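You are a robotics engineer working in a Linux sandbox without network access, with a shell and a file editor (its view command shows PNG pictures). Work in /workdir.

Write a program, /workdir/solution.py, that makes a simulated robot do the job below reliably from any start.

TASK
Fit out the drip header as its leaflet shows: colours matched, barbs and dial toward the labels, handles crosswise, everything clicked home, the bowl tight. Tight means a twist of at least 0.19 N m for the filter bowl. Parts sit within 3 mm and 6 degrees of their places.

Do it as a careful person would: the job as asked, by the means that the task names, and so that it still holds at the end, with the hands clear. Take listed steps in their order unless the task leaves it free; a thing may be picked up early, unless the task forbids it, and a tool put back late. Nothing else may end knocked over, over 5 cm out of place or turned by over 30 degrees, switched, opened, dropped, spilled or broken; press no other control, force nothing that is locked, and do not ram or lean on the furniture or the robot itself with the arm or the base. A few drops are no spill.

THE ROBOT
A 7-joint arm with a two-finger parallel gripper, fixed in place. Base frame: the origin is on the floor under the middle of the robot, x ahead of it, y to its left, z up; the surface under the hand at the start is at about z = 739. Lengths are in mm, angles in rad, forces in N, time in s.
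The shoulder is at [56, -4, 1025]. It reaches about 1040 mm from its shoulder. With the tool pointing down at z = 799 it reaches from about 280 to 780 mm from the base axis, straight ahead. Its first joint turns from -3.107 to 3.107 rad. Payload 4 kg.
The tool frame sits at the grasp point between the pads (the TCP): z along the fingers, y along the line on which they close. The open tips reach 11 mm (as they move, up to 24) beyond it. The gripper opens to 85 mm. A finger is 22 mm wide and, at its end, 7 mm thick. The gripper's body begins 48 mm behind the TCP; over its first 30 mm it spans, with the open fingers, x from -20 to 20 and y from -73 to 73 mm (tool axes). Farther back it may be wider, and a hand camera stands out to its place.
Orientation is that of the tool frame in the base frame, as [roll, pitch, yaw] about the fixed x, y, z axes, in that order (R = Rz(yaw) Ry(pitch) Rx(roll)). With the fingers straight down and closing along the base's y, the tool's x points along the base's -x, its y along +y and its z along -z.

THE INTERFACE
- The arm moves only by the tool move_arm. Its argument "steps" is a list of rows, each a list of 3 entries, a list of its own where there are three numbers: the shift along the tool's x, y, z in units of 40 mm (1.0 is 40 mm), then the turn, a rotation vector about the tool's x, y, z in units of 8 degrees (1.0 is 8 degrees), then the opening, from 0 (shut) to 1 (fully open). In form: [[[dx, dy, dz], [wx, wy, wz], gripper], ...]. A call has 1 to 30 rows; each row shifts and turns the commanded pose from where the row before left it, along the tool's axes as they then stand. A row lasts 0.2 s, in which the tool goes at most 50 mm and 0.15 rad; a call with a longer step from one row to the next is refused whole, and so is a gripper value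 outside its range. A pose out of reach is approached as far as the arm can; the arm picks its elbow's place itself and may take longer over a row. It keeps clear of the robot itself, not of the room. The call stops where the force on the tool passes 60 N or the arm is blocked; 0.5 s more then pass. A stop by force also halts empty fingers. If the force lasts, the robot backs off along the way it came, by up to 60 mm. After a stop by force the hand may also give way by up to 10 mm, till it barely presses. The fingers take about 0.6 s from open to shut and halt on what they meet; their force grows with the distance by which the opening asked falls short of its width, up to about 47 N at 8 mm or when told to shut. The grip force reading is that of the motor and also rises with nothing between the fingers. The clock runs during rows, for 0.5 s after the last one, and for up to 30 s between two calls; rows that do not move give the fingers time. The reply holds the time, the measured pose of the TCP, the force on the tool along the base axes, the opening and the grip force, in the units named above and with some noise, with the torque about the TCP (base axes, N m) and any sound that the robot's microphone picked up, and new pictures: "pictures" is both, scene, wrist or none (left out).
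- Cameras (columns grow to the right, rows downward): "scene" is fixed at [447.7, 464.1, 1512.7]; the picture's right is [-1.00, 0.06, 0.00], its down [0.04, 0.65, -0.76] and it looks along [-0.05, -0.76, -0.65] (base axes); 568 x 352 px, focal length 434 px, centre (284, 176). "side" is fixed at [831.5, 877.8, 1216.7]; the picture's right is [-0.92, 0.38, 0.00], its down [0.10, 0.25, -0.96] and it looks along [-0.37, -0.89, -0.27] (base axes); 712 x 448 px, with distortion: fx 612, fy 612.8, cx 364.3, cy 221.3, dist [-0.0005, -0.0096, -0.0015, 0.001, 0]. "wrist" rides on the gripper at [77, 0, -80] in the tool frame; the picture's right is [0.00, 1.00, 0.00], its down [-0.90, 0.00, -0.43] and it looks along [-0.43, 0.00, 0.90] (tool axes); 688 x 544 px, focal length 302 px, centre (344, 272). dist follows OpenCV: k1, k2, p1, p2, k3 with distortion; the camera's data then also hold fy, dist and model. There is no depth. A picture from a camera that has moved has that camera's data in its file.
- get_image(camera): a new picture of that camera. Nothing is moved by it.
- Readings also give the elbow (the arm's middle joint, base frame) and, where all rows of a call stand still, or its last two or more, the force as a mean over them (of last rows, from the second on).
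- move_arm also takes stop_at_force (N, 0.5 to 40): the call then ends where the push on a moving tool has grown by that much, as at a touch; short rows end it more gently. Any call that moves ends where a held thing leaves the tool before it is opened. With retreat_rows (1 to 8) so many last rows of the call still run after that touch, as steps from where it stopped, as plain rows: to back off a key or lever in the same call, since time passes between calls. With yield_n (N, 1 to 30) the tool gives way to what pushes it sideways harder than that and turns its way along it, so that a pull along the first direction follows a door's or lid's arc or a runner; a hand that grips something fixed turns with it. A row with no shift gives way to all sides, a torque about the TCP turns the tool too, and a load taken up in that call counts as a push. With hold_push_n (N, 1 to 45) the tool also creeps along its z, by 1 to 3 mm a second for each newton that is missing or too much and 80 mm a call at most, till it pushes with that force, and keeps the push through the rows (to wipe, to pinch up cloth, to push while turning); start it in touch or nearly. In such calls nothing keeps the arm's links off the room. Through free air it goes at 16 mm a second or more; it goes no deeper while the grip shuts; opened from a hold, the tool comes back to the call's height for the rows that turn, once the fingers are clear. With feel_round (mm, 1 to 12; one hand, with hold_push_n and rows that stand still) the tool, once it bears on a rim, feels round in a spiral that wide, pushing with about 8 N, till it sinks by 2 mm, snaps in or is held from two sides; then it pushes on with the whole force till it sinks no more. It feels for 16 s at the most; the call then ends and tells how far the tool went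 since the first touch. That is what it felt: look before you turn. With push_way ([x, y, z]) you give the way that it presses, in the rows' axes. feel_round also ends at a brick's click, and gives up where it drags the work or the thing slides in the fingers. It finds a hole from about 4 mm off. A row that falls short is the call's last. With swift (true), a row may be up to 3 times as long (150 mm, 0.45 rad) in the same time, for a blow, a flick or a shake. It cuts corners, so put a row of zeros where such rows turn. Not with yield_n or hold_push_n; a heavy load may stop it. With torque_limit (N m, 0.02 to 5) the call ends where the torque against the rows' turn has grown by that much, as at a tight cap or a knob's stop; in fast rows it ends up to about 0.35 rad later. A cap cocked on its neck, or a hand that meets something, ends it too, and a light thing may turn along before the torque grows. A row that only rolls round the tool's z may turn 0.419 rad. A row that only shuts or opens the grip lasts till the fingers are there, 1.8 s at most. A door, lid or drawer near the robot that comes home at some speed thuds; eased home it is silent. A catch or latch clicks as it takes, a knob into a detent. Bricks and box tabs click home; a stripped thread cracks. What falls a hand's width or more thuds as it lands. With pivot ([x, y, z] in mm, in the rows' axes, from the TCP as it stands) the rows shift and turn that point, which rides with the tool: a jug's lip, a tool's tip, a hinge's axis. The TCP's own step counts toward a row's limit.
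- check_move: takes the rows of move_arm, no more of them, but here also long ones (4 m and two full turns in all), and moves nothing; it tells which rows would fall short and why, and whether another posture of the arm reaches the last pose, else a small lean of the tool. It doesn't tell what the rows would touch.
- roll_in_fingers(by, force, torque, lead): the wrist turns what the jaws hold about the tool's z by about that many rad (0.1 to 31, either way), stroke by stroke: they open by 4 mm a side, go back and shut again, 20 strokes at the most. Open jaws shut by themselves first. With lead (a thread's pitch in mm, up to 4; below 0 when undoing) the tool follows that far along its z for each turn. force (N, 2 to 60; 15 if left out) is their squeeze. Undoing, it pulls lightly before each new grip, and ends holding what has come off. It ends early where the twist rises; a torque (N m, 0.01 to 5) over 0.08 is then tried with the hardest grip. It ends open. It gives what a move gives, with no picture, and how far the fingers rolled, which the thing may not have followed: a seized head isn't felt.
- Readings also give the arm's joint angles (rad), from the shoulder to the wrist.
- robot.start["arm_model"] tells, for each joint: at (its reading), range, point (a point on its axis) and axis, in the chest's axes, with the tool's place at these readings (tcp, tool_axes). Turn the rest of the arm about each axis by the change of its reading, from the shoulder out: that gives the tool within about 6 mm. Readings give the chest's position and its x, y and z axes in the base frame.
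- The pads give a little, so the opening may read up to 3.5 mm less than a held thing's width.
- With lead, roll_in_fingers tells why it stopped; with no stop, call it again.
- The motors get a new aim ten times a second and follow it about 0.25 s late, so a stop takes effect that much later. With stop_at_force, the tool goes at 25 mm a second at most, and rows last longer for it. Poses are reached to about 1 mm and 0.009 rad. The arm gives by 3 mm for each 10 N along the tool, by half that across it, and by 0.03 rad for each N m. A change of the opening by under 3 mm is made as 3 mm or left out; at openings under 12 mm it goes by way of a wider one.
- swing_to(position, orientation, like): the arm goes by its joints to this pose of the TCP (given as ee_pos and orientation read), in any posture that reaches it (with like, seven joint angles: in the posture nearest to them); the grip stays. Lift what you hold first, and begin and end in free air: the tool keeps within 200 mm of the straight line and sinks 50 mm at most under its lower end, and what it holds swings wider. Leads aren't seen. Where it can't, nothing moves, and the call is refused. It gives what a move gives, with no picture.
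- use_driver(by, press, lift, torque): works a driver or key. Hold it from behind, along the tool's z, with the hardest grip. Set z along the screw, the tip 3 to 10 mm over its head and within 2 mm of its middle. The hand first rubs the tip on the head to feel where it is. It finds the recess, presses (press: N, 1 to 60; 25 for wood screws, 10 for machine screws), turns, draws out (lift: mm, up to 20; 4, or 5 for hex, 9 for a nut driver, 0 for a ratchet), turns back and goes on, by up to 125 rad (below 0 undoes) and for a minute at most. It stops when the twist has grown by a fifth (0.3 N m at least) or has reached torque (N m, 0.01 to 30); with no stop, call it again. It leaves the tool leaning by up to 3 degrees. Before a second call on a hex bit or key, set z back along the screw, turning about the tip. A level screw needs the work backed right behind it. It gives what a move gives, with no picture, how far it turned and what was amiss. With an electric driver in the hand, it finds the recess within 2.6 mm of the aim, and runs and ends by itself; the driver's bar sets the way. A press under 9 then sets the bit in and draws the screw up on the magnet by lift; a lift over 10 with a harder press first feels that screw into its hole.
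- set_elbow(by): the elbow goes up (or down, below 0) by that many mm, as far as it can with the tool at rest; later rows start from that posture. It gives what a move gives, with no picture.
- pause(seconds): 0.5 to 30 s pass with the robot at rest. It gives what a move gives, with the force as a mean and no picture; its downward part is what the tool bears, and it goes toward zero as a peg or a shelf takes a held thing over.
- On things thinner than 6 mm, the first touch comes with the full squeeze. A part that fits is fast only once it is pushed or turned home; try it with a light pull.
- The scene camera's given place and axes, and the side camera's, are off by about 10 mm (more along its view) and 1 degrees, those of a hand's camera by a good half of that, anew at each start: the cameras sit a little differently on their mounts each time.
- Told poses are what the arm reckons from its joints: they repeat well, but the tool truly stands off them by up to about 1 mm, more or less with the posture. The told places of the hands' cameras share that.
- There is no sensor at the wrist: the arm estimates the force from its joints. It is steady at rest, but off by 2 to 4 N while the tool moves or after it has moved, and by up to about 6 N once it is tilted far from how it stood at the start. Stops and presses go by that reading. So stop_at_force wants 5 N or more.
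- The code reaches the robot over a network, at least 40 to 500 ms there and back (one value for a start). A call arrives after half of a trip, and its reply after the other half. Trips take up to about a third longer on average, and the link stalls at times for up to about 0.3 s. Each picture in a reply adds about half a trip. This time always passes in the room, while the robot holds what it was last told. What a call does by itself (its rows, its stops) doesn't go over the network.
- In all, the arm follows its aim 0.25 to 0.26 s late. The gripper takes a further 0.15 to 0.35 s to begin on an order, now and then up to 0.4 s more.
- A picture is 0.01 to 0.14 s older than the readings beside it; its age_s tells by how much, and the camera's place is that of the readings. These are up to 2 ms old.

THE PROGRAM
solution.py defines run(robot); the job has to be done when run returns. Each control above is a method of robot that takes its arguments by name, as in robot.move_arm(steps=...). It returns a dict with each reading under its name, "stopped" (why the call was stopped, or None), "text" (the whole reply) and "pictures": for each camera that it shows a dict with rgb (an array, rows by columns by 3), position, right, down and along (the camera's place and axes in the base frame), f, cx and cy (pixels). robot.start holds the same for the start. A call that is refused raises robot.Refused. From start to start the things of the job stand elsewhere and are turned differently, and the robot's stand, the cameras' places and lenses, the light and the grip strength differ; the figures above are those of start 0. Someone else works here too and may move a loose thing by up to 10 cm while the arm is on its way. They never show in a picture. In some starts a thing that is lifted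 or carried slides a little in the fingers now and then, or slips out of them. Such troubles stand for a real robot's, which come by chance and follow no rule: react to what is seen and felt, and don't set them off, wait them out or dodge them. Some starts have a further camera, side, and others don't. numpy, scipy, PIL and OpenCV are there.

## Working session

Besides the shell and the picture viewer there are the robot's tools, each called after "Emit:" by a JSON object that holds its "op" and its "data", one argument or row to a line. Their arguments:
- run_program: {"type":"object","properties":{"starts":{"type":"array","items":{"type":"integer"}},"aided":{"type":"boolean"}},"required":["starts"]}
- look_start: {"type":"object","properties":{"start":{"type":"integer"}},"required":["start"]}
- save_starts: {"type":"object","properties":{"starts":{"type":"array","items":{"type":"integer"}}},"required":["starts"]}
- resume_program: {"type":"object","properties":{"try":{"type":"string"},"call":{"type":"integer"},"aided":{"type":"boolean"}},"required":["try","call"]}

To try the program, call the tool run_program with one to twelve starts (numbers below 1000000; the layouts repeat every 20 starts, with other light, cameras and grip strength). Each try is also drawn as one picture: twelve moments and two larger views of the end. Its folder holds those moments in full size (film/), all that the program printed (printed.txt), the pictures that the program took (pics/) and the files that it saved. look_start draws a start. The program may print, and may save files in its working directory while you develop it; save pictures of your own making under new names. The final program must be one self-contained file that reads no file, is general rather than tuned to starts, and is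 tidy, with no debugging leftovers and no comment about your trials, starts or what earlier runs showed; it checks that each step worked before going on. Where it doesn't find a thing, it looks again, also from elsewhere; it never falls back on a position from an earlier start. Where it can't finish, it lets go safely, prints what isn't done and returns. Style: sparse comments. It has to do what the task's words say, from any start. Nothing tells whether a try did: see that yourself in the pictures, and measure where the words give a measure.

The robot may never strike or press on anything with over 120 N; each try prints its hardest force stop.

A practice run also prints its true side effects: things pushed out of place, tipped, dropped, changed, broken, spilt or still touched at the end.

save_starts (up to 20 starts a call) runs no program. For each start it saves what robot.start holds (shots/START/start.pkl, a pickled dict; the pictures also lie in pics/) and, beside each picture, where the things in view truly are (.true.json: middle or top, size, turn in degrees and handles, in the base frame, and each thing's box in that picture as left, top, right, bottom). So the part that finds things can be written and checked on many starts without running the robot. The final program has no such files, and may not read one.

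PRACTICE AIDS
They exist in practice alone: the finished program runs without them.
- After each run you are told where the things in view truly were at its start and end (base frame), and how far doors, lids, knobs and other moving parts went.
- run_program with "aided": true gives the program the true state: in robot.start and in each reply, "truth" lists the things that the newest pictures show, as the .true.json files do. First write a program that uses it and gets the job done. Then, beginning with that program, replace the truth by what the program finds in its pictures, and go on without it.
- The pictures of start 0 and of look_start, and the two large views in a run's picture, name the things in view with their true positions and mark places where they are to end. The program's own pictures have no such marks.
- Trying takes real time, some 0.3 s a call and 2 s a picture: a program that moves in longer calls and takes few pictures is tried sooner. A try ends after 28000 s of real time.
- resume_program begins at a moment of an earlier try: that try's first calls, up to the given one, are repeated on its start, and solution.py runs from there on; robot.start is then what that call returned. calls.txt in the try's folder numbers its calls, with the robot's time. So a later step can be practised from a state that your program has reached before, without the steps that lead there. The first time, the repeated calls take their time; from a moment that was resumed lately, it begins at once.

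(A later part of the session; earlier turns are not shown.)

View /workdir/runs/027_start97/film.png

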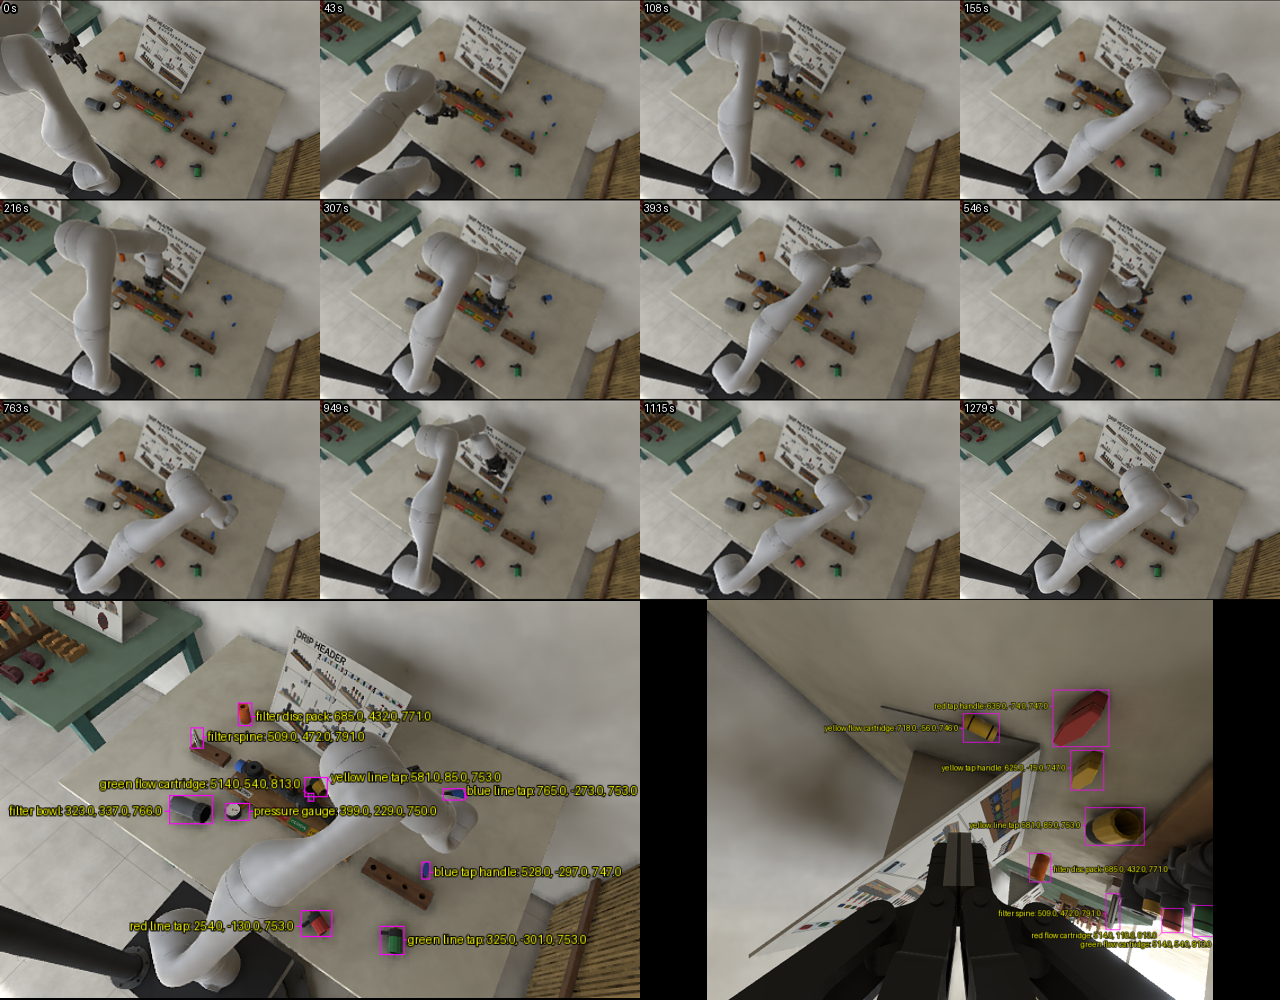

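```bash
cd /workdir; ls; wc -l src/*.py
```

```text
dev
pics
runs
shots
solution.py
src
src_v1
src_v2
src_v3
src_v4
src_v5
src_v6
start0
state_0.pkl
   103 src/00_base.py
    91 src/10_arm.py
    61 src/12_move.py
    50 src/15_solid.py
    56 src/16_hand.py
   159 src/20_view.py
   113 src/25_fit.py
   114 src/30_header.py
   233 src/35_parts.py
   344 src/40_scene.py
    71 src/45_slide.py
    79 src/50_grasp.py
   137 src/55_pilot.py
    96 src/60_survey.py
   190 src/65_plan.py
   446 src/70_job.py
  2343 total
```

```bash
cd /workdir; python3 dev/build.py; cp solution.py dev/solution_v7_clean.py; rm -rf src_v7; cp -r src src_v7; cat src/00_base.py src/10_arm.py src/12_move.py src/15_solid.py src/16_hand.py
```

```text
"""Fits out the drip header: cartridges, taps, handles, gauge, spine, disc pack and bowl, in the leaflet's order.

Lengths are in mm and angles in rad. A pose is a 4x4 matrix in the base frame unless it says otherwise.
"""
import collections
import contextlib
import functools
import itertools

import cv2
import numpy as np
from scipy.linalg import block_diag
from scipy.ndimage import maximum_filter
from scipy.spatial import ConvexHull
from scipy.spatial.distance import cdist
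from scipy.spatial.transform import Rotation

EX, EY, EZ = np.eye(3)
DEG = np.pi / 180
TABLE = 739.0


class Trouble(Exception):
    """A step did not work."""


class Stuck(Trouble):
    """There is no step left to try."""


def unit(v):
    v = np.asarray(v, float)
    return v / np.maximum(np.linalg.norm(v, axis=-1, keepdims=True), 1e-9)


def rot(vector):
    return cv2.Rodrigues(np.asarray(vector, float))[0]


def rotvec(R):
    return cv2.Rodrigues(np.ascontiguousarray(R))[0][:, 0]


def pose(R=None, t=(0, 0, 0)):
    T = np.eye(4)
    T[:3, 3] = t
    if R is not None:
        T[:3, :3] = R
    return T


def inv(T):
    return pose(T[:3, :3].T, -T[:3, :3].T @ T[:3, 3])


def apply(T, points):
    return np.asarray(points, float) @ T[:3, :3].T + T[:3, 3]


def shifted(T, by):
    return pose(T[:3, :3], T[:3, 3] + by)


def turn(angle, axis=EZ):
    return pose(rot(angle * np.asarray(axis, float)))


def nudge(six):
    return pose(rot(six[3:]), six[:3])


def between(A, B, share):
    return pose(rot(share * rotvec(B[:3, :3] @ A[:3, :3].T)) @ A[:3, :3], A[:3, 3] + share * (B[:3, 3] - A[:3, 3]))


def straight(A, B, stride=25.0):
    """The poses, one for each row, of a straight move from A to B."""
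    step = inv(A) @ B
    count = int(max(np.linalg.norm(step[:3, 3]) / stride, np.linalg.norm(rotvec(step[:3, :3])) / 0.1)) + 1
    return [between(A, B, (k + 1) / count) for k in range(count)]


def wrap(angle, period=2 * np.pi):
    return (angle + period / 2) % period - period / 2


def heading(v):
    return float(np.arctan2(v[1], v[0]))


def level(angle):
    return np.array([np.cos(angle), np.sin(angle), 0.0])


def angle_between(a, b):
    return float(np.arccos(np.clip(unit(a) @ unit(b), -1, 1)))


def frame(z, y, t=(0, 0, 0)):
    """The pose with this z axis whose y axis lies nearest to the one given."""
    z = unit(z)
    x = unit(np.cross(y, z))
    return pose(np.column_stack([x, np.cross(z, x), z]), t)


class Kinematics:
    """The arm's joints: where a posture puts the tool, and the postures that reach a tool pose."""
    UPPER, FORE, HAND = 420.8, 314.3, 309.5
    SWIVELS = np.linspace(-0.9, 0.9, 7)

    def __init__(self, start):
        model = start['arm_model']
        chest = pose(np.array(start['chest axes']).T, start['chest position'])
        self.rest = np.array(model['at'])
        self.range = np.array(model['range'])
        self.points = apply(chest, model['point'])
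        self.axes = unit(np.array(model['axis']) @ chest[:3, :3].T)
        self.tool = chest @ pose(np.array(model['tool_axes']).T, model['tcp'])
        self.shoulder = np.array([*self.points[0, :2], self.points[1, 2]])

    def chain(self, q):
        """The tool's pose and its Jacobian, in metres and rad."""
        T, points, axes = np.eye(4), [], []
        for point, axis, change in zip(self.points, self.axes, q - self.rest):
            points.append(apply(T, point))
            axes.append(T[:3, :3] @ axis)
            R = rot(axis * change)
            T = T @ pose(R, point - R @ point)
        T = T @ self.tool
        return T, np.hstack([np.cross(axes, T[:3, 3] - points) / 1000, axes]).T

    def forward(self, q):
        return self.chain(q)[0]

    def track(self, q, goal):
        """The posture that a straight move from this one ends in, or None where it can't be made."""
        for _ in range(40):
            T, J = self.chain(q)
            error = np.concatenate([(goal[:3, 3] - T[:3, 3]) / 1000, rotvec(goal[:3, :3] @ T[:3, :3].T)])
            if np.abs(error).max() < 3e-4:
                return q if q[3] > 0.14 else None
            step = J.T @ np.linalg.solve(J @ J.T + 1e-6 * np.eye(6), error)
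            q = q + step * min(1, 0.15 / np.abs(step).max())
            if (q < self.range[:, 0]).any() or (q > self.range[:, 1]).any():
                return None
        return None

    def passes(self, q, poses):
        """Whether the arm gets from this posture through these rows, smoothly and well within its range."""
        for T in poses:
            before, q = q, self.track(q, T)
            if q is None or np.abs(q - before).max() > 0.35 or (np.abs(q - self.range.T) < 0.1).any():
                return False
        return True

    def postures(self, poses):
        """For each pose, rough joint angles at each swivel of the elbow and either way of the wrist, and their strain."""
        line = poses[:, None, :3, 3] - self.HAND * poses[:, None, :3, 2] - self.shoulder
        reach = np.linalg.norm(line, axis=-1, keepdims=True)
        along, span = line / reach, reach.clip(120, self.UPPER + self.FORE - 0.1)
        up = unit(EZ - along * along[..., 2:])
        a = (self.UPPER ** 2 - self.FORE ** 2 + span ** 2) / (2 * span)
        out = np.cos(self.SWIVELS)[:, None] * up + np.sin(self.SWIVELS)[:, None] * np.cross(along, up)
        upper = (a * along + np.sqrt(self.UPPER ** 2 - a ** 2) * out) / self.UPPER
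        ahead = np.where((upper * along)[..., :2].sum(-1) < 0, -1, 1)
        q1, q2 = np.arctan2(ahead * upper[..., 1], ahead * upper[..., 0]), ahead * np.arccos(upper[..., 2].clip(-1, 1))
        R = self._zy(q1, q2)
        fore = np.einsum('...ji,...j->...i', R, unit(line - self.UPPER * upper))
        q3, q4 = -np.arctan2(fore[..., 1], fore[..., 0]), np.arccos(fore[..., 2].clip(-1, 1))
        M = (R @ self._zy(-q3, q4)).swapaxes(-1, -2) @ (poses[:, None, :3, :3] * [-1, -1, 1])
        q5, q7 = -np.arctan2(M[..., 1, 2], M[..., 0, 2]), -np.arctan2(M[..., 2, 1], -M[..., 2, 0])
        q6 = np.arccos(M[..., 2, 2].clip(-1, 1))
        q = np.concatenate([np.stack([q1, q2, q3, q4, q5, q6, q7], -1),
                            np.stack([q1, q2, q3, q4, wrap(q5 + np.pi), -q6, wrap(q7 + np.pi)], -1)], 1)
        margin = np.minimum(q - self.range[:, 0], self.range[:, 1] - q).min(-1)
        reach, singular = reach[..., 0], np.exp(-(q[..., 5] / 0.3) ** 2) * np.sin(q[..., 4]) ** 2
        strain = (0.5 * np.tile(self.SWIVELS, 2) ** 2 + 0.05 * (q[..., 4] ** 2 + q[..., 2] ** 2) + 0.02 * q[..., 6] ** 2
                  + 12 * np.maximum(0.35 - margin, 0) ** 2 + np.maximum(reach - 710, 0) / 15 + 2 * singular)
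        return q, np.where((margin > 0.04) & (reach < self.UPPER + self.FORE - 2), strain, np.inf)

    def easiest(self, *poses):
        """The least strained posture for the first pose from which straight moves reach the others, or None."""
        q, strain = self.postures(np.array(poses))
        worst = strain.max(0)
        for k in np.argsort(worst)[:np.isfinite(worst).sum()]:
            joints = self.track(q[0, k], poses[0])
            if joints is not None and all(self.track(joints, T) is not None for T in poses[1:]):
                return joints
        return None

    @staticmethod
    def _zy(a, b):
        ca, sa, cb, sb = np.cos(a), np.sin(a), np.cos(b), np.sin(b)
        return np.stack([ca * cb, -sa, ca * sb, sa * cb, ca, sa * sb, -sb, 0 * a, cb], -1).reshape(*a.shape, 3, 3)


class Arm:
    """Sends moves to the robot and keeps its newest readings."""

    def __init__(self, robot):
        self.robot, self.model = robot, Kinematics(robot.start)
        self.opening, self.clicked = 1.0, False
        self.note(robot.start)

    def note(self, reply):
        self.tool = pose(Rotation.from_euler('xyz', reply['orientation']).as_matrix(), reply['ee_pos'])
        self.joints, self.gap = np.array(reply['joint angles']), reply['finger_gap']
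        self.force, self.torque = np.array(reply['wrist_force']), np.array(reply['ft_torque'])
        self.stopped, self.text = reply.get('stopped'), reply.get('text', '')
        self.clicked |= any(line.startswith('heard') and ('snap' in line or 'click' in line) for line in self.text.splitlines())

    def call(self, name, **arguments):
        try:
            self.note(getattr(self.robot, name)(**arguments))
        except self.robot.Refused as refusal:
            raise Trouble(f'the robot refused a move: {refusal}') from refusal

    def follow(self, poses, **options):
        """Goes through these poses, one row each; False if the move was cut short."""
        steps = [inv(a) @ b for a, b in zip([self.tool, *poses], poses)]
        if max(np.linalg.norm(rotvec(T[:3, :3])) for T in steps) > 0.145:
            return self.follow([T for a, b in zip([self.tool, *poses], poses) for T in (between(a, b, 0.5), b)], **options)
        rows = [[(T[:3, 3] / 40).tolist(), (rotvec(T[:3, :3]) / (8 * DEG)).tolist(), self.opening] for T in steps]
        for first in range(0, len(rows), 30):
            self.call('move_arm', steps=rows[first:first + 30], pictures='none', **options)
            if self.stopped:
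                return False
        return True

    def line(self, goal, stride=25.0, **options):
        return self.follow(straight(self.tool, goal, stride), **options)

    def rise(self, height, stride=25.0):
        return self.line(shifted(self.tool, height * EZ), stride)

    def settle(self, goal, within=0.5):
        """Takes up what the joints' friction left of a move."""
        for _ in range(3):
            error = inv(self.tool) @ goal
            if np.linalg.norm(error[:3, 3]) < within and np.linalg.norm(rotvec(error[:3, :3])) < 0.012:
                break
            self.line(goal)

    def rest(self, rows=1, **options):
        return self.follow([self.tool] * rows, **options)

    def set_gap(self, gap):
        self.opening = float(np.clip(gap / 85, 0, 1))
        self.rest()

    def swing(self, joints):
        T = self.model.forward(joints)
        self.call('swing_to', position=T[:3, 3].tolist(), like=joints.tolist(),
                  orientation=Rotation.from_matrix(T[:3, :3]).as_euler('xyz').tolist())
        return not self.stopped


class Solid:
    """A convex piece of one colour, kept as its corners and its face planes."""

    def __init__(self, corners, colour, planes=None):
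        self.corners, self.colour = np.asarray(corners, float), colour
        self.planes = np.unique(ConvexHull(self.corners).equations.round(5), axis=0) if planes is None else planes
        self.middle = (self.corners.max(0) + self.corners.min(0)) / 2
        self.radius = np.linalg.norm(self.corners - self.middle, axis=1).max()

    def at(self, T):
        return Solid(apply(T, self.corners), self.colour, self.planes @ inv(T))

    def distance(self, points):
        """Never more than the true distance; below zero inside."""
        return (points @ self.planes[:, :3].T + self.planes[:, 3]).max(-1)

    def may_hide(self, points, origin):
        return (np.vstack([points, origin]) @ self.planes[:, :3].T + self.planes[:, 3]).min(0).max() < -2

    def crossing(self, origin, points):
        """Where rays from the origin enter, in units of the way to each point; infinite for a miss."""
        slope = (points - origin) @ self.planes[:, :3].T
        height = self.planes[:, :3] @ origin + self.planes[:, 3]
        t = -height / np.where(np.abs(slope) < 1e-9, 1e-9, slope)
        enter, leave = np.where(slope < 0, t, 0).max(1), np.where(slope >= 0, t, np.inf).min(1)
        return np.where(enter < leave, enter, np.inf)


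def box(x, y, z, colour):
    return Solid(list(itertools.product(x, y, z)), colour)


def lathe(profile, colour, sides=24, phase=0.0):
    """The solid swept by (radius, height) pairs round the z axis."""
    angles = phase + np.arange(sides) * 2 * np.pi / sides
    return Solid([(r * np.cos(a), r * np.sin(a), z) for r, z in profile for a in angles], colour)


def rod(radius, low, high, colour, sides=24, phase=0.0):
    return lathe([(radius, low), (radius, high)], colour, sides, phase)


def placed(solids, T):
    return [solid.at(T) for solid in solids]


def middle_of(solids):
    return max(solids, key=lambda solid: solid.radius).middle


BODY = np.array([(0, y, -66, 20) for y in (-22, 0, 22)] + [(0, y, -88, 30) for y in (-16, 16)]
                + [(0, 0, z, 41) for z in (-112, -140, -170)] + [(0, 0, z, 50) for z in (-205, -245, -285, -310)]
                + [(80, y, -95, 23) for y in (-10, 10)] + [(55, 0, -110, 20), (-42, 0, -92, 19), (-42, 0, -108, 19)]
                + [(x, y, -148, 20) for x in (45, 63) for y in (-30, 0, 30)], float)
PALM = box((-32, 32), (-38, 38), (-90, -58), 'black')


def fingertip(gap):
    """How far the tips reach beyond the TCP."""
    return np.sqrt(56.7 ** 2 - (gap / 2 - 5.5) ** 2) - 32


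def finger_shapes(gap):
    """The side view (y, z) of a finger and of its links, each with its half width."""
    y, z = gap / 2, fingertip(gap)
    pad = [(y, z), (y + 7, z), (y + 13, z - 6), (y + 13, z - 38), (y, z - 38)]
    links = [(y + 1, z - 43), (y + 13, z - 38), (y + 31, z - 44), (63 + gap / 10, -56 - gap / 4), (7, -77)]
    return (np.array(pad), 11), (np.array(links), 19)


@functools.cache
def finger_solids(gap):
    return [Solid([(x, side * y, z) for x in (-half, half) for y, z in shape], 'black')
            for shape, half in finger_shapes(gap) for side in (-1, 1)]


@functools.cache
def hand_balls(gap):
    """Balls (x, y, z, radius) that cover the hand; the fingers are covered by bare points."""
    points = []
    for shape, half in finger_shapes(gap):
        for a, b in zip(shape, np.roll(shape, -1, 0)):
            edge = np.linspace(a, b, int(np.linalg.norm(b - a) / (0.65 * half)) + 1, endpoint=False)
            points += [(x, side * y, z, 0) for y, z in edge for x in np.linspace(-half, half, 4) for side in (-1, 1)]
    return np.vstack([points, BODY])


def balls_round(solids):
    return np.array([(*corner, 0) for solid in solids for corner in solid.corners[::1 + len(solid.corners) // 32]]
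                    + [(*solid.middle, -solid.distance(solid.middle)) for solid in solids])


def clearance(T, balls, solids, enough=30.0):
    """The least distance from balls that ride on this pose to any of the solids."""
    centres, least = apply(T, balls[:, :3]), enough
    if not solids:
        return least
    middles, radii = np.array([s.middle for s in solids]), np.array([s.radius for s in solids])
    near = cdist(middles, centres) - balls[:, 3] - radii[:, None]
    for k in np.flatnonzero(near.min(1) < enough):
        close = near[k] < least
        if close.any():
            least = min(least, (solids[k].distance(centres[close]) - balls[close, 3]).min())
    return least
```

```bash
cd /workdir; cat src/50_grasp.py src/55_pilot.py src/65_plan.py
```

```text
# The tool's pose in the frame of the part as it is held and as it lies, the width between the pads, and how far it is
# from being a firm hold.
Grasp = collections.namedtuple('Grasp', 'tool approach width cost')
PLAYS = (18, 12, 8, 5)


def backed(T, by):
    return T @ pose(t=(0, 0, -by))


def holds_on(line, closing, way_in, middle):
    """The tool's poses for holding a grip line from one direction, with their costs."""
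    points, R, tip = np.linspace(line.start, line.end, 65), frame(way_in, closing)[:3, :3], fingertip(line.width)
    length = np.linalg.norm(points[-1] - points[0])
    slant = abs((points[-1] - points[0]) @ way_in) / length
    anchors = points[np.linspace(0, 64, min(int(length / 2) + 1, 11) if slant > 0.3 else 3).astype(int)]
    depths = np.array((0,) if slant > 0.99 else (-3, 2, 6, 11))
    spots = (anchors[:, None] - way_in * (tip - depths)[:, None]).reshape(-1, 3)
    local = (points - spots[:, None]) @ R
    touch = (np.abs(local[..., 0]) < 11.2) & (local[..., 2] < tip + 0.1) & (local[..., 2] > tip - 37)
    count = np.maximum(touch.sum(1), 1)
    aside, lever = (local[..., 0] * touch).sum(1) / count, np.linalg.norm(touch @ points / count[:, None] - middle, axis=1)
    contact = count * length / 65
    costs = line.cost + 12 / contact + (aside / 8) ** 2 + (lever / 60) ** 2
    return [(pose(R, spots[k]), costs[k]) for k in np.flatnonzero(contact > 4.5)]


def grasps(part):
    """The ways to take hold of a part as it lies."""
    up, lines, found = part.pose[2, :3], list(part.grips), []
    upright, across = abs(up[2]) > 0.95, unit(np.cross(EZ, up))
    if upright:
        round_about = [level(2 * np.pi * k / part.flats) for k in range(part.flats // 2)]
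    else:
        round_about = [level(heading(across) + k * 15 * DEG) for k in range(-3, 4)]
    if part.end_face and not upright:
        lines.append(GripLine(part.middle - part.end_face * across, part.middle + part.end_face * across, part.height, [EZ], 2))
    for line in lines:
        along = unit(np.subtract(line.end, line.start))
        for closing in [sign * way for way in line.ways or round_about for sign in (-1, 1) if abs(way @ up) < 0.75]:
            rise = np.arcsin(closing @ up)  # level pads square up a flat side that leans a little
            skew = turn(rise if line.ways and abs(rise) < 0.25 else 0, unit(np.cross(up, closing)))
            skew = pose(t=part.middle) @ skew @ pose(t=-part.middle)
            for lean in np.arange(-180, 180, 15 if upright else 7.5) * DEG:
                way_in = np.cross(closing, along) * np.sin(lean) - along * np.cos(lean)
                if way_in @ up < -0.4:
                    found += [Grasp(T, skew @ T, line.width, cost + 4 * rise ** 2)
                              for T, cost in holds_on(line, closing, way_in, part.middle)]
    return found


def lowest(poses, balls):
    return (poses[..., 2, :3] @ balls[:, :3].T + poses[..., 2, 3:] - balls[:, 3]).min(-1)


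def over_table(poses, width):
    return np.minimum(lowest(poses, hand_balls(width)), lowest(poses, hand_balls(width + 12))) - TABLE


def hand_room(T, width, solids, least=1.0):
    """The cost of the hand's nearness to things as it shuts or opens here, and the opening that suits."""
    best = (np.inf, None)
    shut = min(clearance(T, hand_balls(width), solids, 10), 3 * over_table(T, width))
    for play in PLAYS if shut > least else ():
        balls = hand_balls(width + play)
        room = min(shut, clearance(T, balls, solids, 10), clearance(backed(T, 15), balls, solids, 10))
        if room > least:
            best = min(best, (4 / room - 0.4 + 4 / play - 0.2, min(width + play, 85)), key=lambda option: option[0])
        if room >= shut:
            break
    return best


def slips_on(grasp, part):
    """Whether the open fingers get to this grasp without touching the part."""
    return all(clearance(backed(grasp.approach, by), hand_balls(grasp.width + play), part.body, 3) > least
               for by, play, least in ((0, 8, 2), (0, 1, -0.7), (12, 8, 2), (25, 8, 2)))


class Pilot:
    """Takes the hand from place to place past what the scene holds, and takes its pictures."""

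    def __init__(self, robot):
        self.robot, self.arm = robot, Arm(robot)
        self.model = self.arm.model
        self.column = rod(60, TABLE - 50, self.model.shoulder[2] + 60, 'print', 12).at(pose(t=self.model.shoulder * [1, 1, 0]))
        self.eye, self.scene, self.watching = MOUNT, None, False
        self.held, self.hold = None, None  # the part in the fingers, and its pose in the tool's frame

    def picture(self, *without):
        """A new view, from which the scene takes what has changed; these things are left to the caller."""
        if self.held:
            self.held.put(self.arm.tool @ self.hold)
        view = View(self.robot.get_image(camera='wrist')['pictures']['wrist'], self.arm.gap, self.eye, self.scene)
        if self.watching:
            self.scene.update(view, self.held, *without)
        return view

    def obstacles(self, *without):
        return [self.column] + (self.scene.solids(*without) + self.scene.bounds if self.scene else [])

    def load(self):
        """Balls round the hand and what it holds."""
        balls = hand_balls(round(self.arm.gap))
        if self.held:
            balls = np.vstack([balls, np.column_stack([apply(self.hold, self.held.balls[:, :3]), self.held.balls[:, 3]])])
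        return balls

    def legs(self, a, b):
        """Postures from one to another, close enough for the robot to swing straight from each to the next."""
        path = np.array([self.model.forward(q)[:3, 3] for q in np.linspace(a, b, 7)])
        stray = np.linalg.norm(path - np.linspace(path[0], path[-1], 7), axis=1).max()
        if stray < 150 and path[:, 2].min() > path[[0, -1], 2].min() - 35:
            return [b]
        return self.legs(a, (a + b) / 2) + self.legs((a + b) / 2, b)

    def route(self, joints):
        """How far to rise first, and the postures to swing through to end over this one, clear of everything; or None."""
        balls, solids, goal = self.load(), self.obstacles(self.held), self.model.forward(joints)

        def clear(q):
            T = self.model.forward(q)
            return (apply(T, balls[:, :3])[:, 2] - balls[:, 3]).min() > TABLE + 55 and clearance(T, balls, solids) > room

        def passable(a, b):
            key, count = (room, *a, *b), int(np.abs((b - a) * [9, 9, 8, 7, 4, 5, 2]).sum() * 3) + 3
            if key not in tried:
                tried[key] = all(clear(a + (b - a) * (k * 0.618 % 1)) for k in range(1, count))
            return tried[key]

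        detours, tried = [(0, [])], {}
        for tuck, swerve in itertools.product((0.3, 0.55, 0.8), (0, 0.35, -0.35, 0.7, -0.7)):
            via = (self.arm.joints + joints) / 2 + [swerve, -tuck, 0, 0.3 * tuck, 0, 0.7 * tuck, 0]
            detours.append((500 * (tuck + abs(swerve)), [via.clip(*(self.model.range + [0.1, -0.1]).T)]))
        for room in (14, 4):
            starts, ends = ({lift: q for lift in (0, 30, 60, 100, 150, 210, 290)
                             if (q := self.model.track(low, shifted(T, lift * EZ))) is not None and clear(q)}
                            for low, T in ((self.arm.joints, self.arm.tool), (joints, goal)))
            for up, down, (_, via) in sorted(itertools.product(starts, ends, detours), key=lambda way: way[0] + way[1] + way[2][0]):
                way = [starts[up], *via, ends[down]]
                if all(map(clear, via)) and all(passable(a, b) for a, b in zip(way, way[1:])):
                    return up, [q for a, b in zip(way, way[1:]) for q in self.legs(a, b)]
        return None

    def glide(self, joints, splits=3):
        """Goes to a posture by the joints: in rows where they end in that posture or no swing is to be had."""
        start = q = self.arm.joints
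        path = np.array([self.model.forward(q)[:3, 3] for q in np.linspace(start, joints, 7)])
        change, stride = np.abs(joints - start), 22 if self.held else 36
        count = int(max(6 * np.linalg.norm(np.diff(path, axis=0), axis=1).max() / stride, np.linalg.norm(change) / 0.13)) + 1
        poses = [self.model.forward(q) for q in np.linspace(start, joints, count + 1)[1:]]
        if not all((q := self.model.track(q, T)) is not None for T in poses) or np.abs(q - joints).max() > 0.2:
            with contextlib.suppress(Trouble):
                return self.arm.swing(joints)
            if splits and change.max() > 0.5:
                return self.glide((start + joints) / 2, splits - 1) and self.glide(joints, splits - 1)
        return self.arm.follow(poses)

    def edge_away(self):
        """Takes the hand a little way from what it has come close to."""
        balls, solids, start = self.load(), self.obstacles(self.held), self.arm.tool
        poses = [shifted(start, 30 * unit(way)) for way in itertools.product((-1, 0, 1), (-1, 0, 1), (0, 1))]
        poses = [T for T in poses if self.model.track(self.arm.joints, T) is not None]
        if poses and clearance(start, balls, solids) < 14:
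            self.arm.line(max(poses, key=lambda T: sum(clearance(between(start, T, k / 3), balls, solids) for k in (1, 2, 3))), 10)

    def travel(self, joints):
        if not (route := self.route(joints)):
            self.edge_away()
        if not (route := route or self.route(joints)):
            raise Trouble('there is no free way there')
        goal, (up, way) = self.model.forward(joints), route
        if not ((not up or self.arm.rise(up, 35)) and all(self.glide(q) for q in way)
                and (np.linalg.norm(goal[:3, 3] - self.arm.tool[:3, 3]) < 5 or self.arm.line(goal, 30))):
            raise Trouble(f'the arm stopped on its way: {self.arm.stopped}')

    def low_way(self, goal):
        """The rows of a direct way to this pose, each no higher than it takes to pass the things on the table."""
        balls, solids, floors = self.load(), self.obstacles(self.held), []
        poses = [self.arm.tool, *straight(self.arm.tool, goal, 18)]
        for T in poses:
            lifts = TABLE + LIFT - lowest(T, balls) + np.arange(0, 300, 10)
            floors.append(T[2, 3] + next((lift for lift in lifts if clearance(shifted(T, lift * EZ), balls, solids) > 14), 1000))
        floors, rows = np.maximum(floors, [goal[2, 3] if T is poses[-1] else 0 for T in poses]), np.arange(len(poses))
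        heights = (floors - 10 * np.maximum(np.abs(rows - rows[:, None]) - 1, 0)).max(1)
        poses = [shifted(T, (height - T[2, 3]) * EZ) for T, height in zip(poses, heights)]
        return straight(self.arm.tool, poses[0], 18) + poses[1:] + straight(poses[-1], goal, 18)

    def go_look(self, spot, target, roll=None):
        """Aims the camera at the target from as near this spot as is easy, with the last joint near the roll if given."""
        inward = unit((self.model.shoulder + 520 * unit((spot - self.model.shoulder) * [1, 1, 0]) - spot) * [1, 1, 0])
        poses, costs = [], []
        for pull, lift, yaw in itertools.product(range(0, 320, 40), (0, 60, 140), np.arange(12) * np.pi / 6):
            origin = spot + pull * inward + lift * EZ
            poses.append(frame(target - origin, level(yaw), origin) @ turn(-13 * DEG, EX) @ inv(self.eye))
            costs.append(pull / 60 + lift / 50)
        q, strain = self.model.postures(np.array(poses))
        cost = strain + np.array(costs)[:, None] + 0.15 * np.abs(q - self.arm.joints).max(-1)
        if roll is not None:
            cost += (q[..., 6] - roll) ** 2
        solids, balls = self.obstacles(self.held), self.load()
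        for k in np.argsort(cost.min(1))[:np.isfinite(cost.min(1)).sum()]:
            joints = self.model.track(q[k, cost[k].argmin()], poses[k])
            if joints is not None and clearance(poses[k], balls, solids) > 20:
                return self.travel(joints)
        raise Trouble('there is no place to look from')

    def look(self, spot, target, roll=None, *without):
        """A list with the view from there; it is empty if the arm does not get there."""
        try:
            self.go_look(spot, target, roll)
        except Trouble:
            return []
        return [self.picture(*without)]


HOVER = 75.0
STROKE = 36.0
Place = collections.namedtuple('Place', 'cost goal opening')
# A final plan ends in the part's seat; the others only bring it into a better position.
Plan = collections.namedtuple('Plan', 'cost part grasp place final')


def tilt_of(poses):
    return np.arccos(np.clip(-poses[..., 2, 2], -1, 1))


def ways_out(T, lift):
    """A pose of the tool, the one straight above it, and the one behind it."""
    return T, pose(t=lift * EZ) @ T, backed(T, HOVER)


def strain_at(model, poses, lift):
    return np.max([model.postures(T)[1] for T in ways_out(poses, lift)], 0).min(1)


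def glancing(picks):
    """The cost of the camera's looking flatly at what the fingers reach for."""
    return 4 * (1 + picks[..., 2, :3] @ unit(HOVER * EZ - MOUNT[:3, 3])) ** 2


class Goals:
    """Poses of one tilt for a part, each with a cost; the hand should lean less than the slant there."""

    def __init__(self, pilot, part, options, slant=60 * DEG, final=False):
        self.pilot, self.part, self.slant, self.final = pilot, part, slant, final
        self.poses, self.costs = np.array([T for T, _ in options]), np.array([cost for _, cost in options])
        self.solids, self.rooms, self.patience = pilot.obstacles(part), {}, 40
        self.lift = pilot.scene.lift(part, self.poses[0])

    def lean_cost(self, grasp):
        T = self.poses[0] @ grasp.tool
        fits = tilt_of(T) < self.slant + 30 * DEG and over_table(T, grasp.width) > 1.2
        return (tilt_of(T) / self.slant) ** 2 if fits else np.inf

    def open_to(self, T, width, lift):
        """Whether the arm can get to this pose and away from it."""
        ways = ways_out(T, lift)
        return (all(clearance(way, hand_balls(width + 12), self.solids) > 6 for way in ways[1:])
                and self.pilot.model.easiest(*ways) is not None)

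    def detour(self, pick, T):
        """The cost of having to swing high from the pick to this pose, where the arm can't go there directly."""
        model, start, end = self.pilot.model, shifted(pick, LIFT * EZ), shifted(T, self.lift * EZ)
        if self.patience and (joints := model.easiest(*ways_out(pick, HOVER))) is not None:
            if model.passes(joints, [start, *straight(start, end, 40), *straight(end, T), *straight(T, backed(T, HOVER))]):
                return 0.0
            self.patience -= 1
        return 1.5 if self.patience else 0.75

    def place(self, grasp, pick, budget=np.inf):
        """The cheapest place within the budget that this grasp can put the part in, or None."""
        tools, best = self.poses @ grasp.tool, None
        costs = self.lean_cost(grasp) + self.costs + strain_at(self.pilot.model, tools, self.lift)
        costs += 0.15 * (3 - np.einsum('kij,ij->k', tools[:, :3, :3], pick[:3, :3]))
        for k in np.argsort(costs)[:24]:
            if costs[k] + 0.1 >= budget:
                break
            key = (grasp.width, *tools[k, :3, :3].round(2).flat, *tools[k, :3, 3].round())
            tight, opening = self.rooms[key] = self.rooms.get(key) or hand_room(tools[k], grasp.width, self.solids)
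            cost = costs[k] + tight
            if cost < budget and self.open_to(tools[k], grasp.width, self.lift) and (cost := cost + self.detour(pick, tools[k])) < budget:
                best, budget = Place(cost, self.poses[k], opening), cost
        return best

    def plan(self, budget=30.0):
        """The cheapest plan within the budget that takes the part from where it is to one of the goals, or None."""
        part, model, best = self.part, self.pilot.model, None
        options = [(grasp, lean) for grasp in grasps(part) if (lean := self.lean_cost(grasp)) + grasp.cost < budget]
        if not options:
            return None
        picks = part.pose @ np.array([grasp.approach for grasp, _ in options])
        costs = [grasp.cost for grasp, _ in options] + 0.5 * (tilt_of(picks) / (50 * DEG)) ** 4 + glancing(picks)
        costs += strain_at(model, picks, HOVER)
        for miss in part.misses:
            costs += 5 * (np.abs((picks - miss)[:, :3] / [0.3, 0.3, 0.3, 25]).max((1, 2)) < 1)
        bounds = costs + [lean for _, lean in options] + self.costs.min()
        for k in np.argsort(bounds):
            grasp = options[k][0]
            if bounds[k] + 0.15 >= budget or len(self.rooms) > 2500:
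                break
            tight = hand_room(picks[k], grasp.width, self.solids)[0]
            if bounds[k] + tight + 0.15 < budget and slips_on(grasp, part):
                place = self.place(grasp, picks[k], budget - costs[k] - tight)
                if place and self.open_to(picks[k], grasp.width, HOVER):
                    budget = costs[k] + tight + place.cost
                    best = Plan(budget, part, grasp, place, self.final)
        return best


def free_spots(pilot, part, near):
    """A few spots on the table with room round them and in easy reach, with their costs."""
    scene = pilot.scene
    spots = apply(scene.header, [(x, y, 0) for x in range(-440, 760, 30) for y in range(-270, 420, 30)])
    spots = spots[scene.on_table(spots, 70)] * [1, 1, 0] + TABLE * EZ
    low, high = (np.min([solid.distance(spots + height * EZ) for solid in pilot.obstacles(part)], 0) for height in (10, 190))
    costs = np.linalg.norm(spots - near, axis=1) / 400 + np.linalg.norm(spots - scene.seat(part)[:3, 3], axis=1) / 700
    costs += 1.2 * (scene.fixed[0].crossing(np.array([*near[:2], TABLE + 8]), spots + 8 * EZ) < 1)
    costs += np.maximum(75 - low, 0) / 20 + np.maximum(130 - high, 0) / 30 + np.where(low > part.radius + 8, 0, 100)
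    costs += strain_at(pilot.model, np.array([frame(-EZ, np.cross(EZ, spot), spot + 40 * EZ) for spot in spots]), HOVER)
    chosen = []
    for k in np.argsort(costs):
        if all(np.linalg.norm(spots[k] - spot) > 80 for spot, _ in chosen):
            chosen.append((spots[k], costs[k] - costs.min()))
        if len(chosen) == 5:
            break
    return chosen


def table_goals(pilot, part, T, spots):
    """Goals on the table in which the part is tilted as at this pose, and from which it is easy to turn upright."""
    options = [(part.on_spot(turn(k * np.pi / 6) @ T, spot), cost) for spot, cost in spots for k in range(12)]
    if T[2, 2] < 0.7:
        solids, balls, k = pilot.obstacles(part), hand_balls(60), 2 if T[2, 2] > -0.7 else 1
        picks = np.array([frame(-P[:3, k] - EZ, np.cross(EZ, P[:3, k]), apply(P, part.middle)) for P, _ in options])
        later = strain_at(pilot.model, picks, HOVER) + [4 / max(clearance(pick, balls, solids), 0.4) for pick in picks]
        options = [(P, cost + min(extra, 10)) for (P, cost), extra in zip(options, later)]
    return Goals(pilot, part, options)


def plan_for(pilot, part):
    """The best next move for a part: into its seat, upright, or to where there is more room."""
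    seat, spots = pilot.scene.seat(part), free_spots(pilot, part, part.last)
    count, up, weary, ways = part.turns or 24, part.pose[2, 2], 8 * min(part.moves, 3), []
    if up > 0.95 or not isinstance(part, Tap):
        ways.append((0.0, Goals(pilot, part, [(seat @ turn(2 * np.pi * k / count), 0) for k in range(count)], part.slant, True)))
    if up < 0.95 and part.stands:
        ways.append((2.5, table_goals(pilot, part, np.eye(4), spots)))
    elif up < 0.95:
        ways.append((2.5, Goals(pilot, part, [(seat @ turn(k * np.pi / 12), abs(k) / 30) for k in range(-12, 12)], 32 * DEG)))
    if up < 0.95:
        ways += [(3.0 if up < -0.3 else 6.0 + weary, table_goals(pilot, part, part.resting(rest, 0, EZ), spots)) for rest in part.lays]
    ways.append(((3.0 if up > 0.95 else 6.0) + weary, table_goals(pilot, part, part.settled(part.pose), spots)))
    best, budget = None, 45.0
    for extra, goals in ways:
        if extra < budget and (plan := goals.plan(budget - extra)):
            best, budget = plan._replace(cost=plan.cost + extra), plan.cost + extra
    return best


def plan_room_for(pilot, part, budget):
    """A move of a loose neighbour after which the part has a plan within the budget, or None."""
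    for other in sorted(pilot.scene.near(part.last, 130, part), key=lambda other: np.linalg.norm(other.last - part.last)):
        with other.taken_away():
            freed = plan_for(pilot, part)
        if freed and freed.cost < budget:
            spots = free_spots(pilot, other, other.last)
            spots = [(spot, cost) for spot, cost in spots if np.linalg.norm(spot - part.last) > 130] or spots
            if plan := table_goals(pilot, other, other.settled(other.pose), spots).plan():
                return plan
    return None


def plan_sweep(pilot, part):
    """Where the shut fingertips start, and the way they go, to push a cramped part into the open; or None."""
    solids, balls, floor = pilot.obstacles(part), hand_balls(0), apply(part.pose, part.corners)[:, 2].min()
    walls = [solid for solid in solids if solid.corners[:, 2].max() > floor + 4]

    def room(by):
        return clearance(shifted(part.pose, by), part.balls, walls, 40)

    def free(T, among):
        return clearance(T, balls, among, 5) > 1.5

    ways = [(room(STROKE * way) - room(0), way) for way in map(level, np.arange(24) * np.pi / 12)
            if min(room(far * way) for far in (5, 12, 22, STROKE)) > min(room(0), 0) - 1
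            and pilot.scene.on_table(part.last + 2 * STROKE * way, 30)]
    leans = [-EZ] + [np.sin(tilt) * level(k * np.pi / 4) - np.cos(tilt) * EZ for tilt in (0.3, 0.6, 0.9) for k in range(8)]
    tools = np.array([backed(frame(lean, level(k * np.pi / 6), part.last), fingertip(0)) for lean in leans for k in range(12)])
    tools[:, 2, 3] += floor + 2.5 - lowest(tools, balls)
    costs = strain_at(pilot.model, tools, HOVER) + (tilt_of(tools) / 0.6) ** 2
    options = [(cost + abs(aside) * 3 - gain / 5, T, way, aside) for cost, T in zip(costs, tools) if cost < 8
               for gain, way in ways for aside in (0, 0.35, -0.35) if gain > 3]
    for _, T, way, aside in sorted(options, key=lambda option: option[0]):
        T = shifted(T, aside * part.radius * np.cross(EZ, way))
        if not free(T, solids) or free(T, part.solids):
            continue
        while not free(shifted(T, way), part.solids):
            T = shifted(T, -2 * way)
        if (all(free(shifted(T, far * way), solids) for far in (0, 20, STROKE))
                and all(free(backed(T, by), solids + part.solids) for by in (8, 20, 40, HOVER))
                and pilot.model.easiest(*ways_out(T, HOVER), shifted(T, STROKE * way)) is not None):
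            return T, STROKE * way
    return None
```

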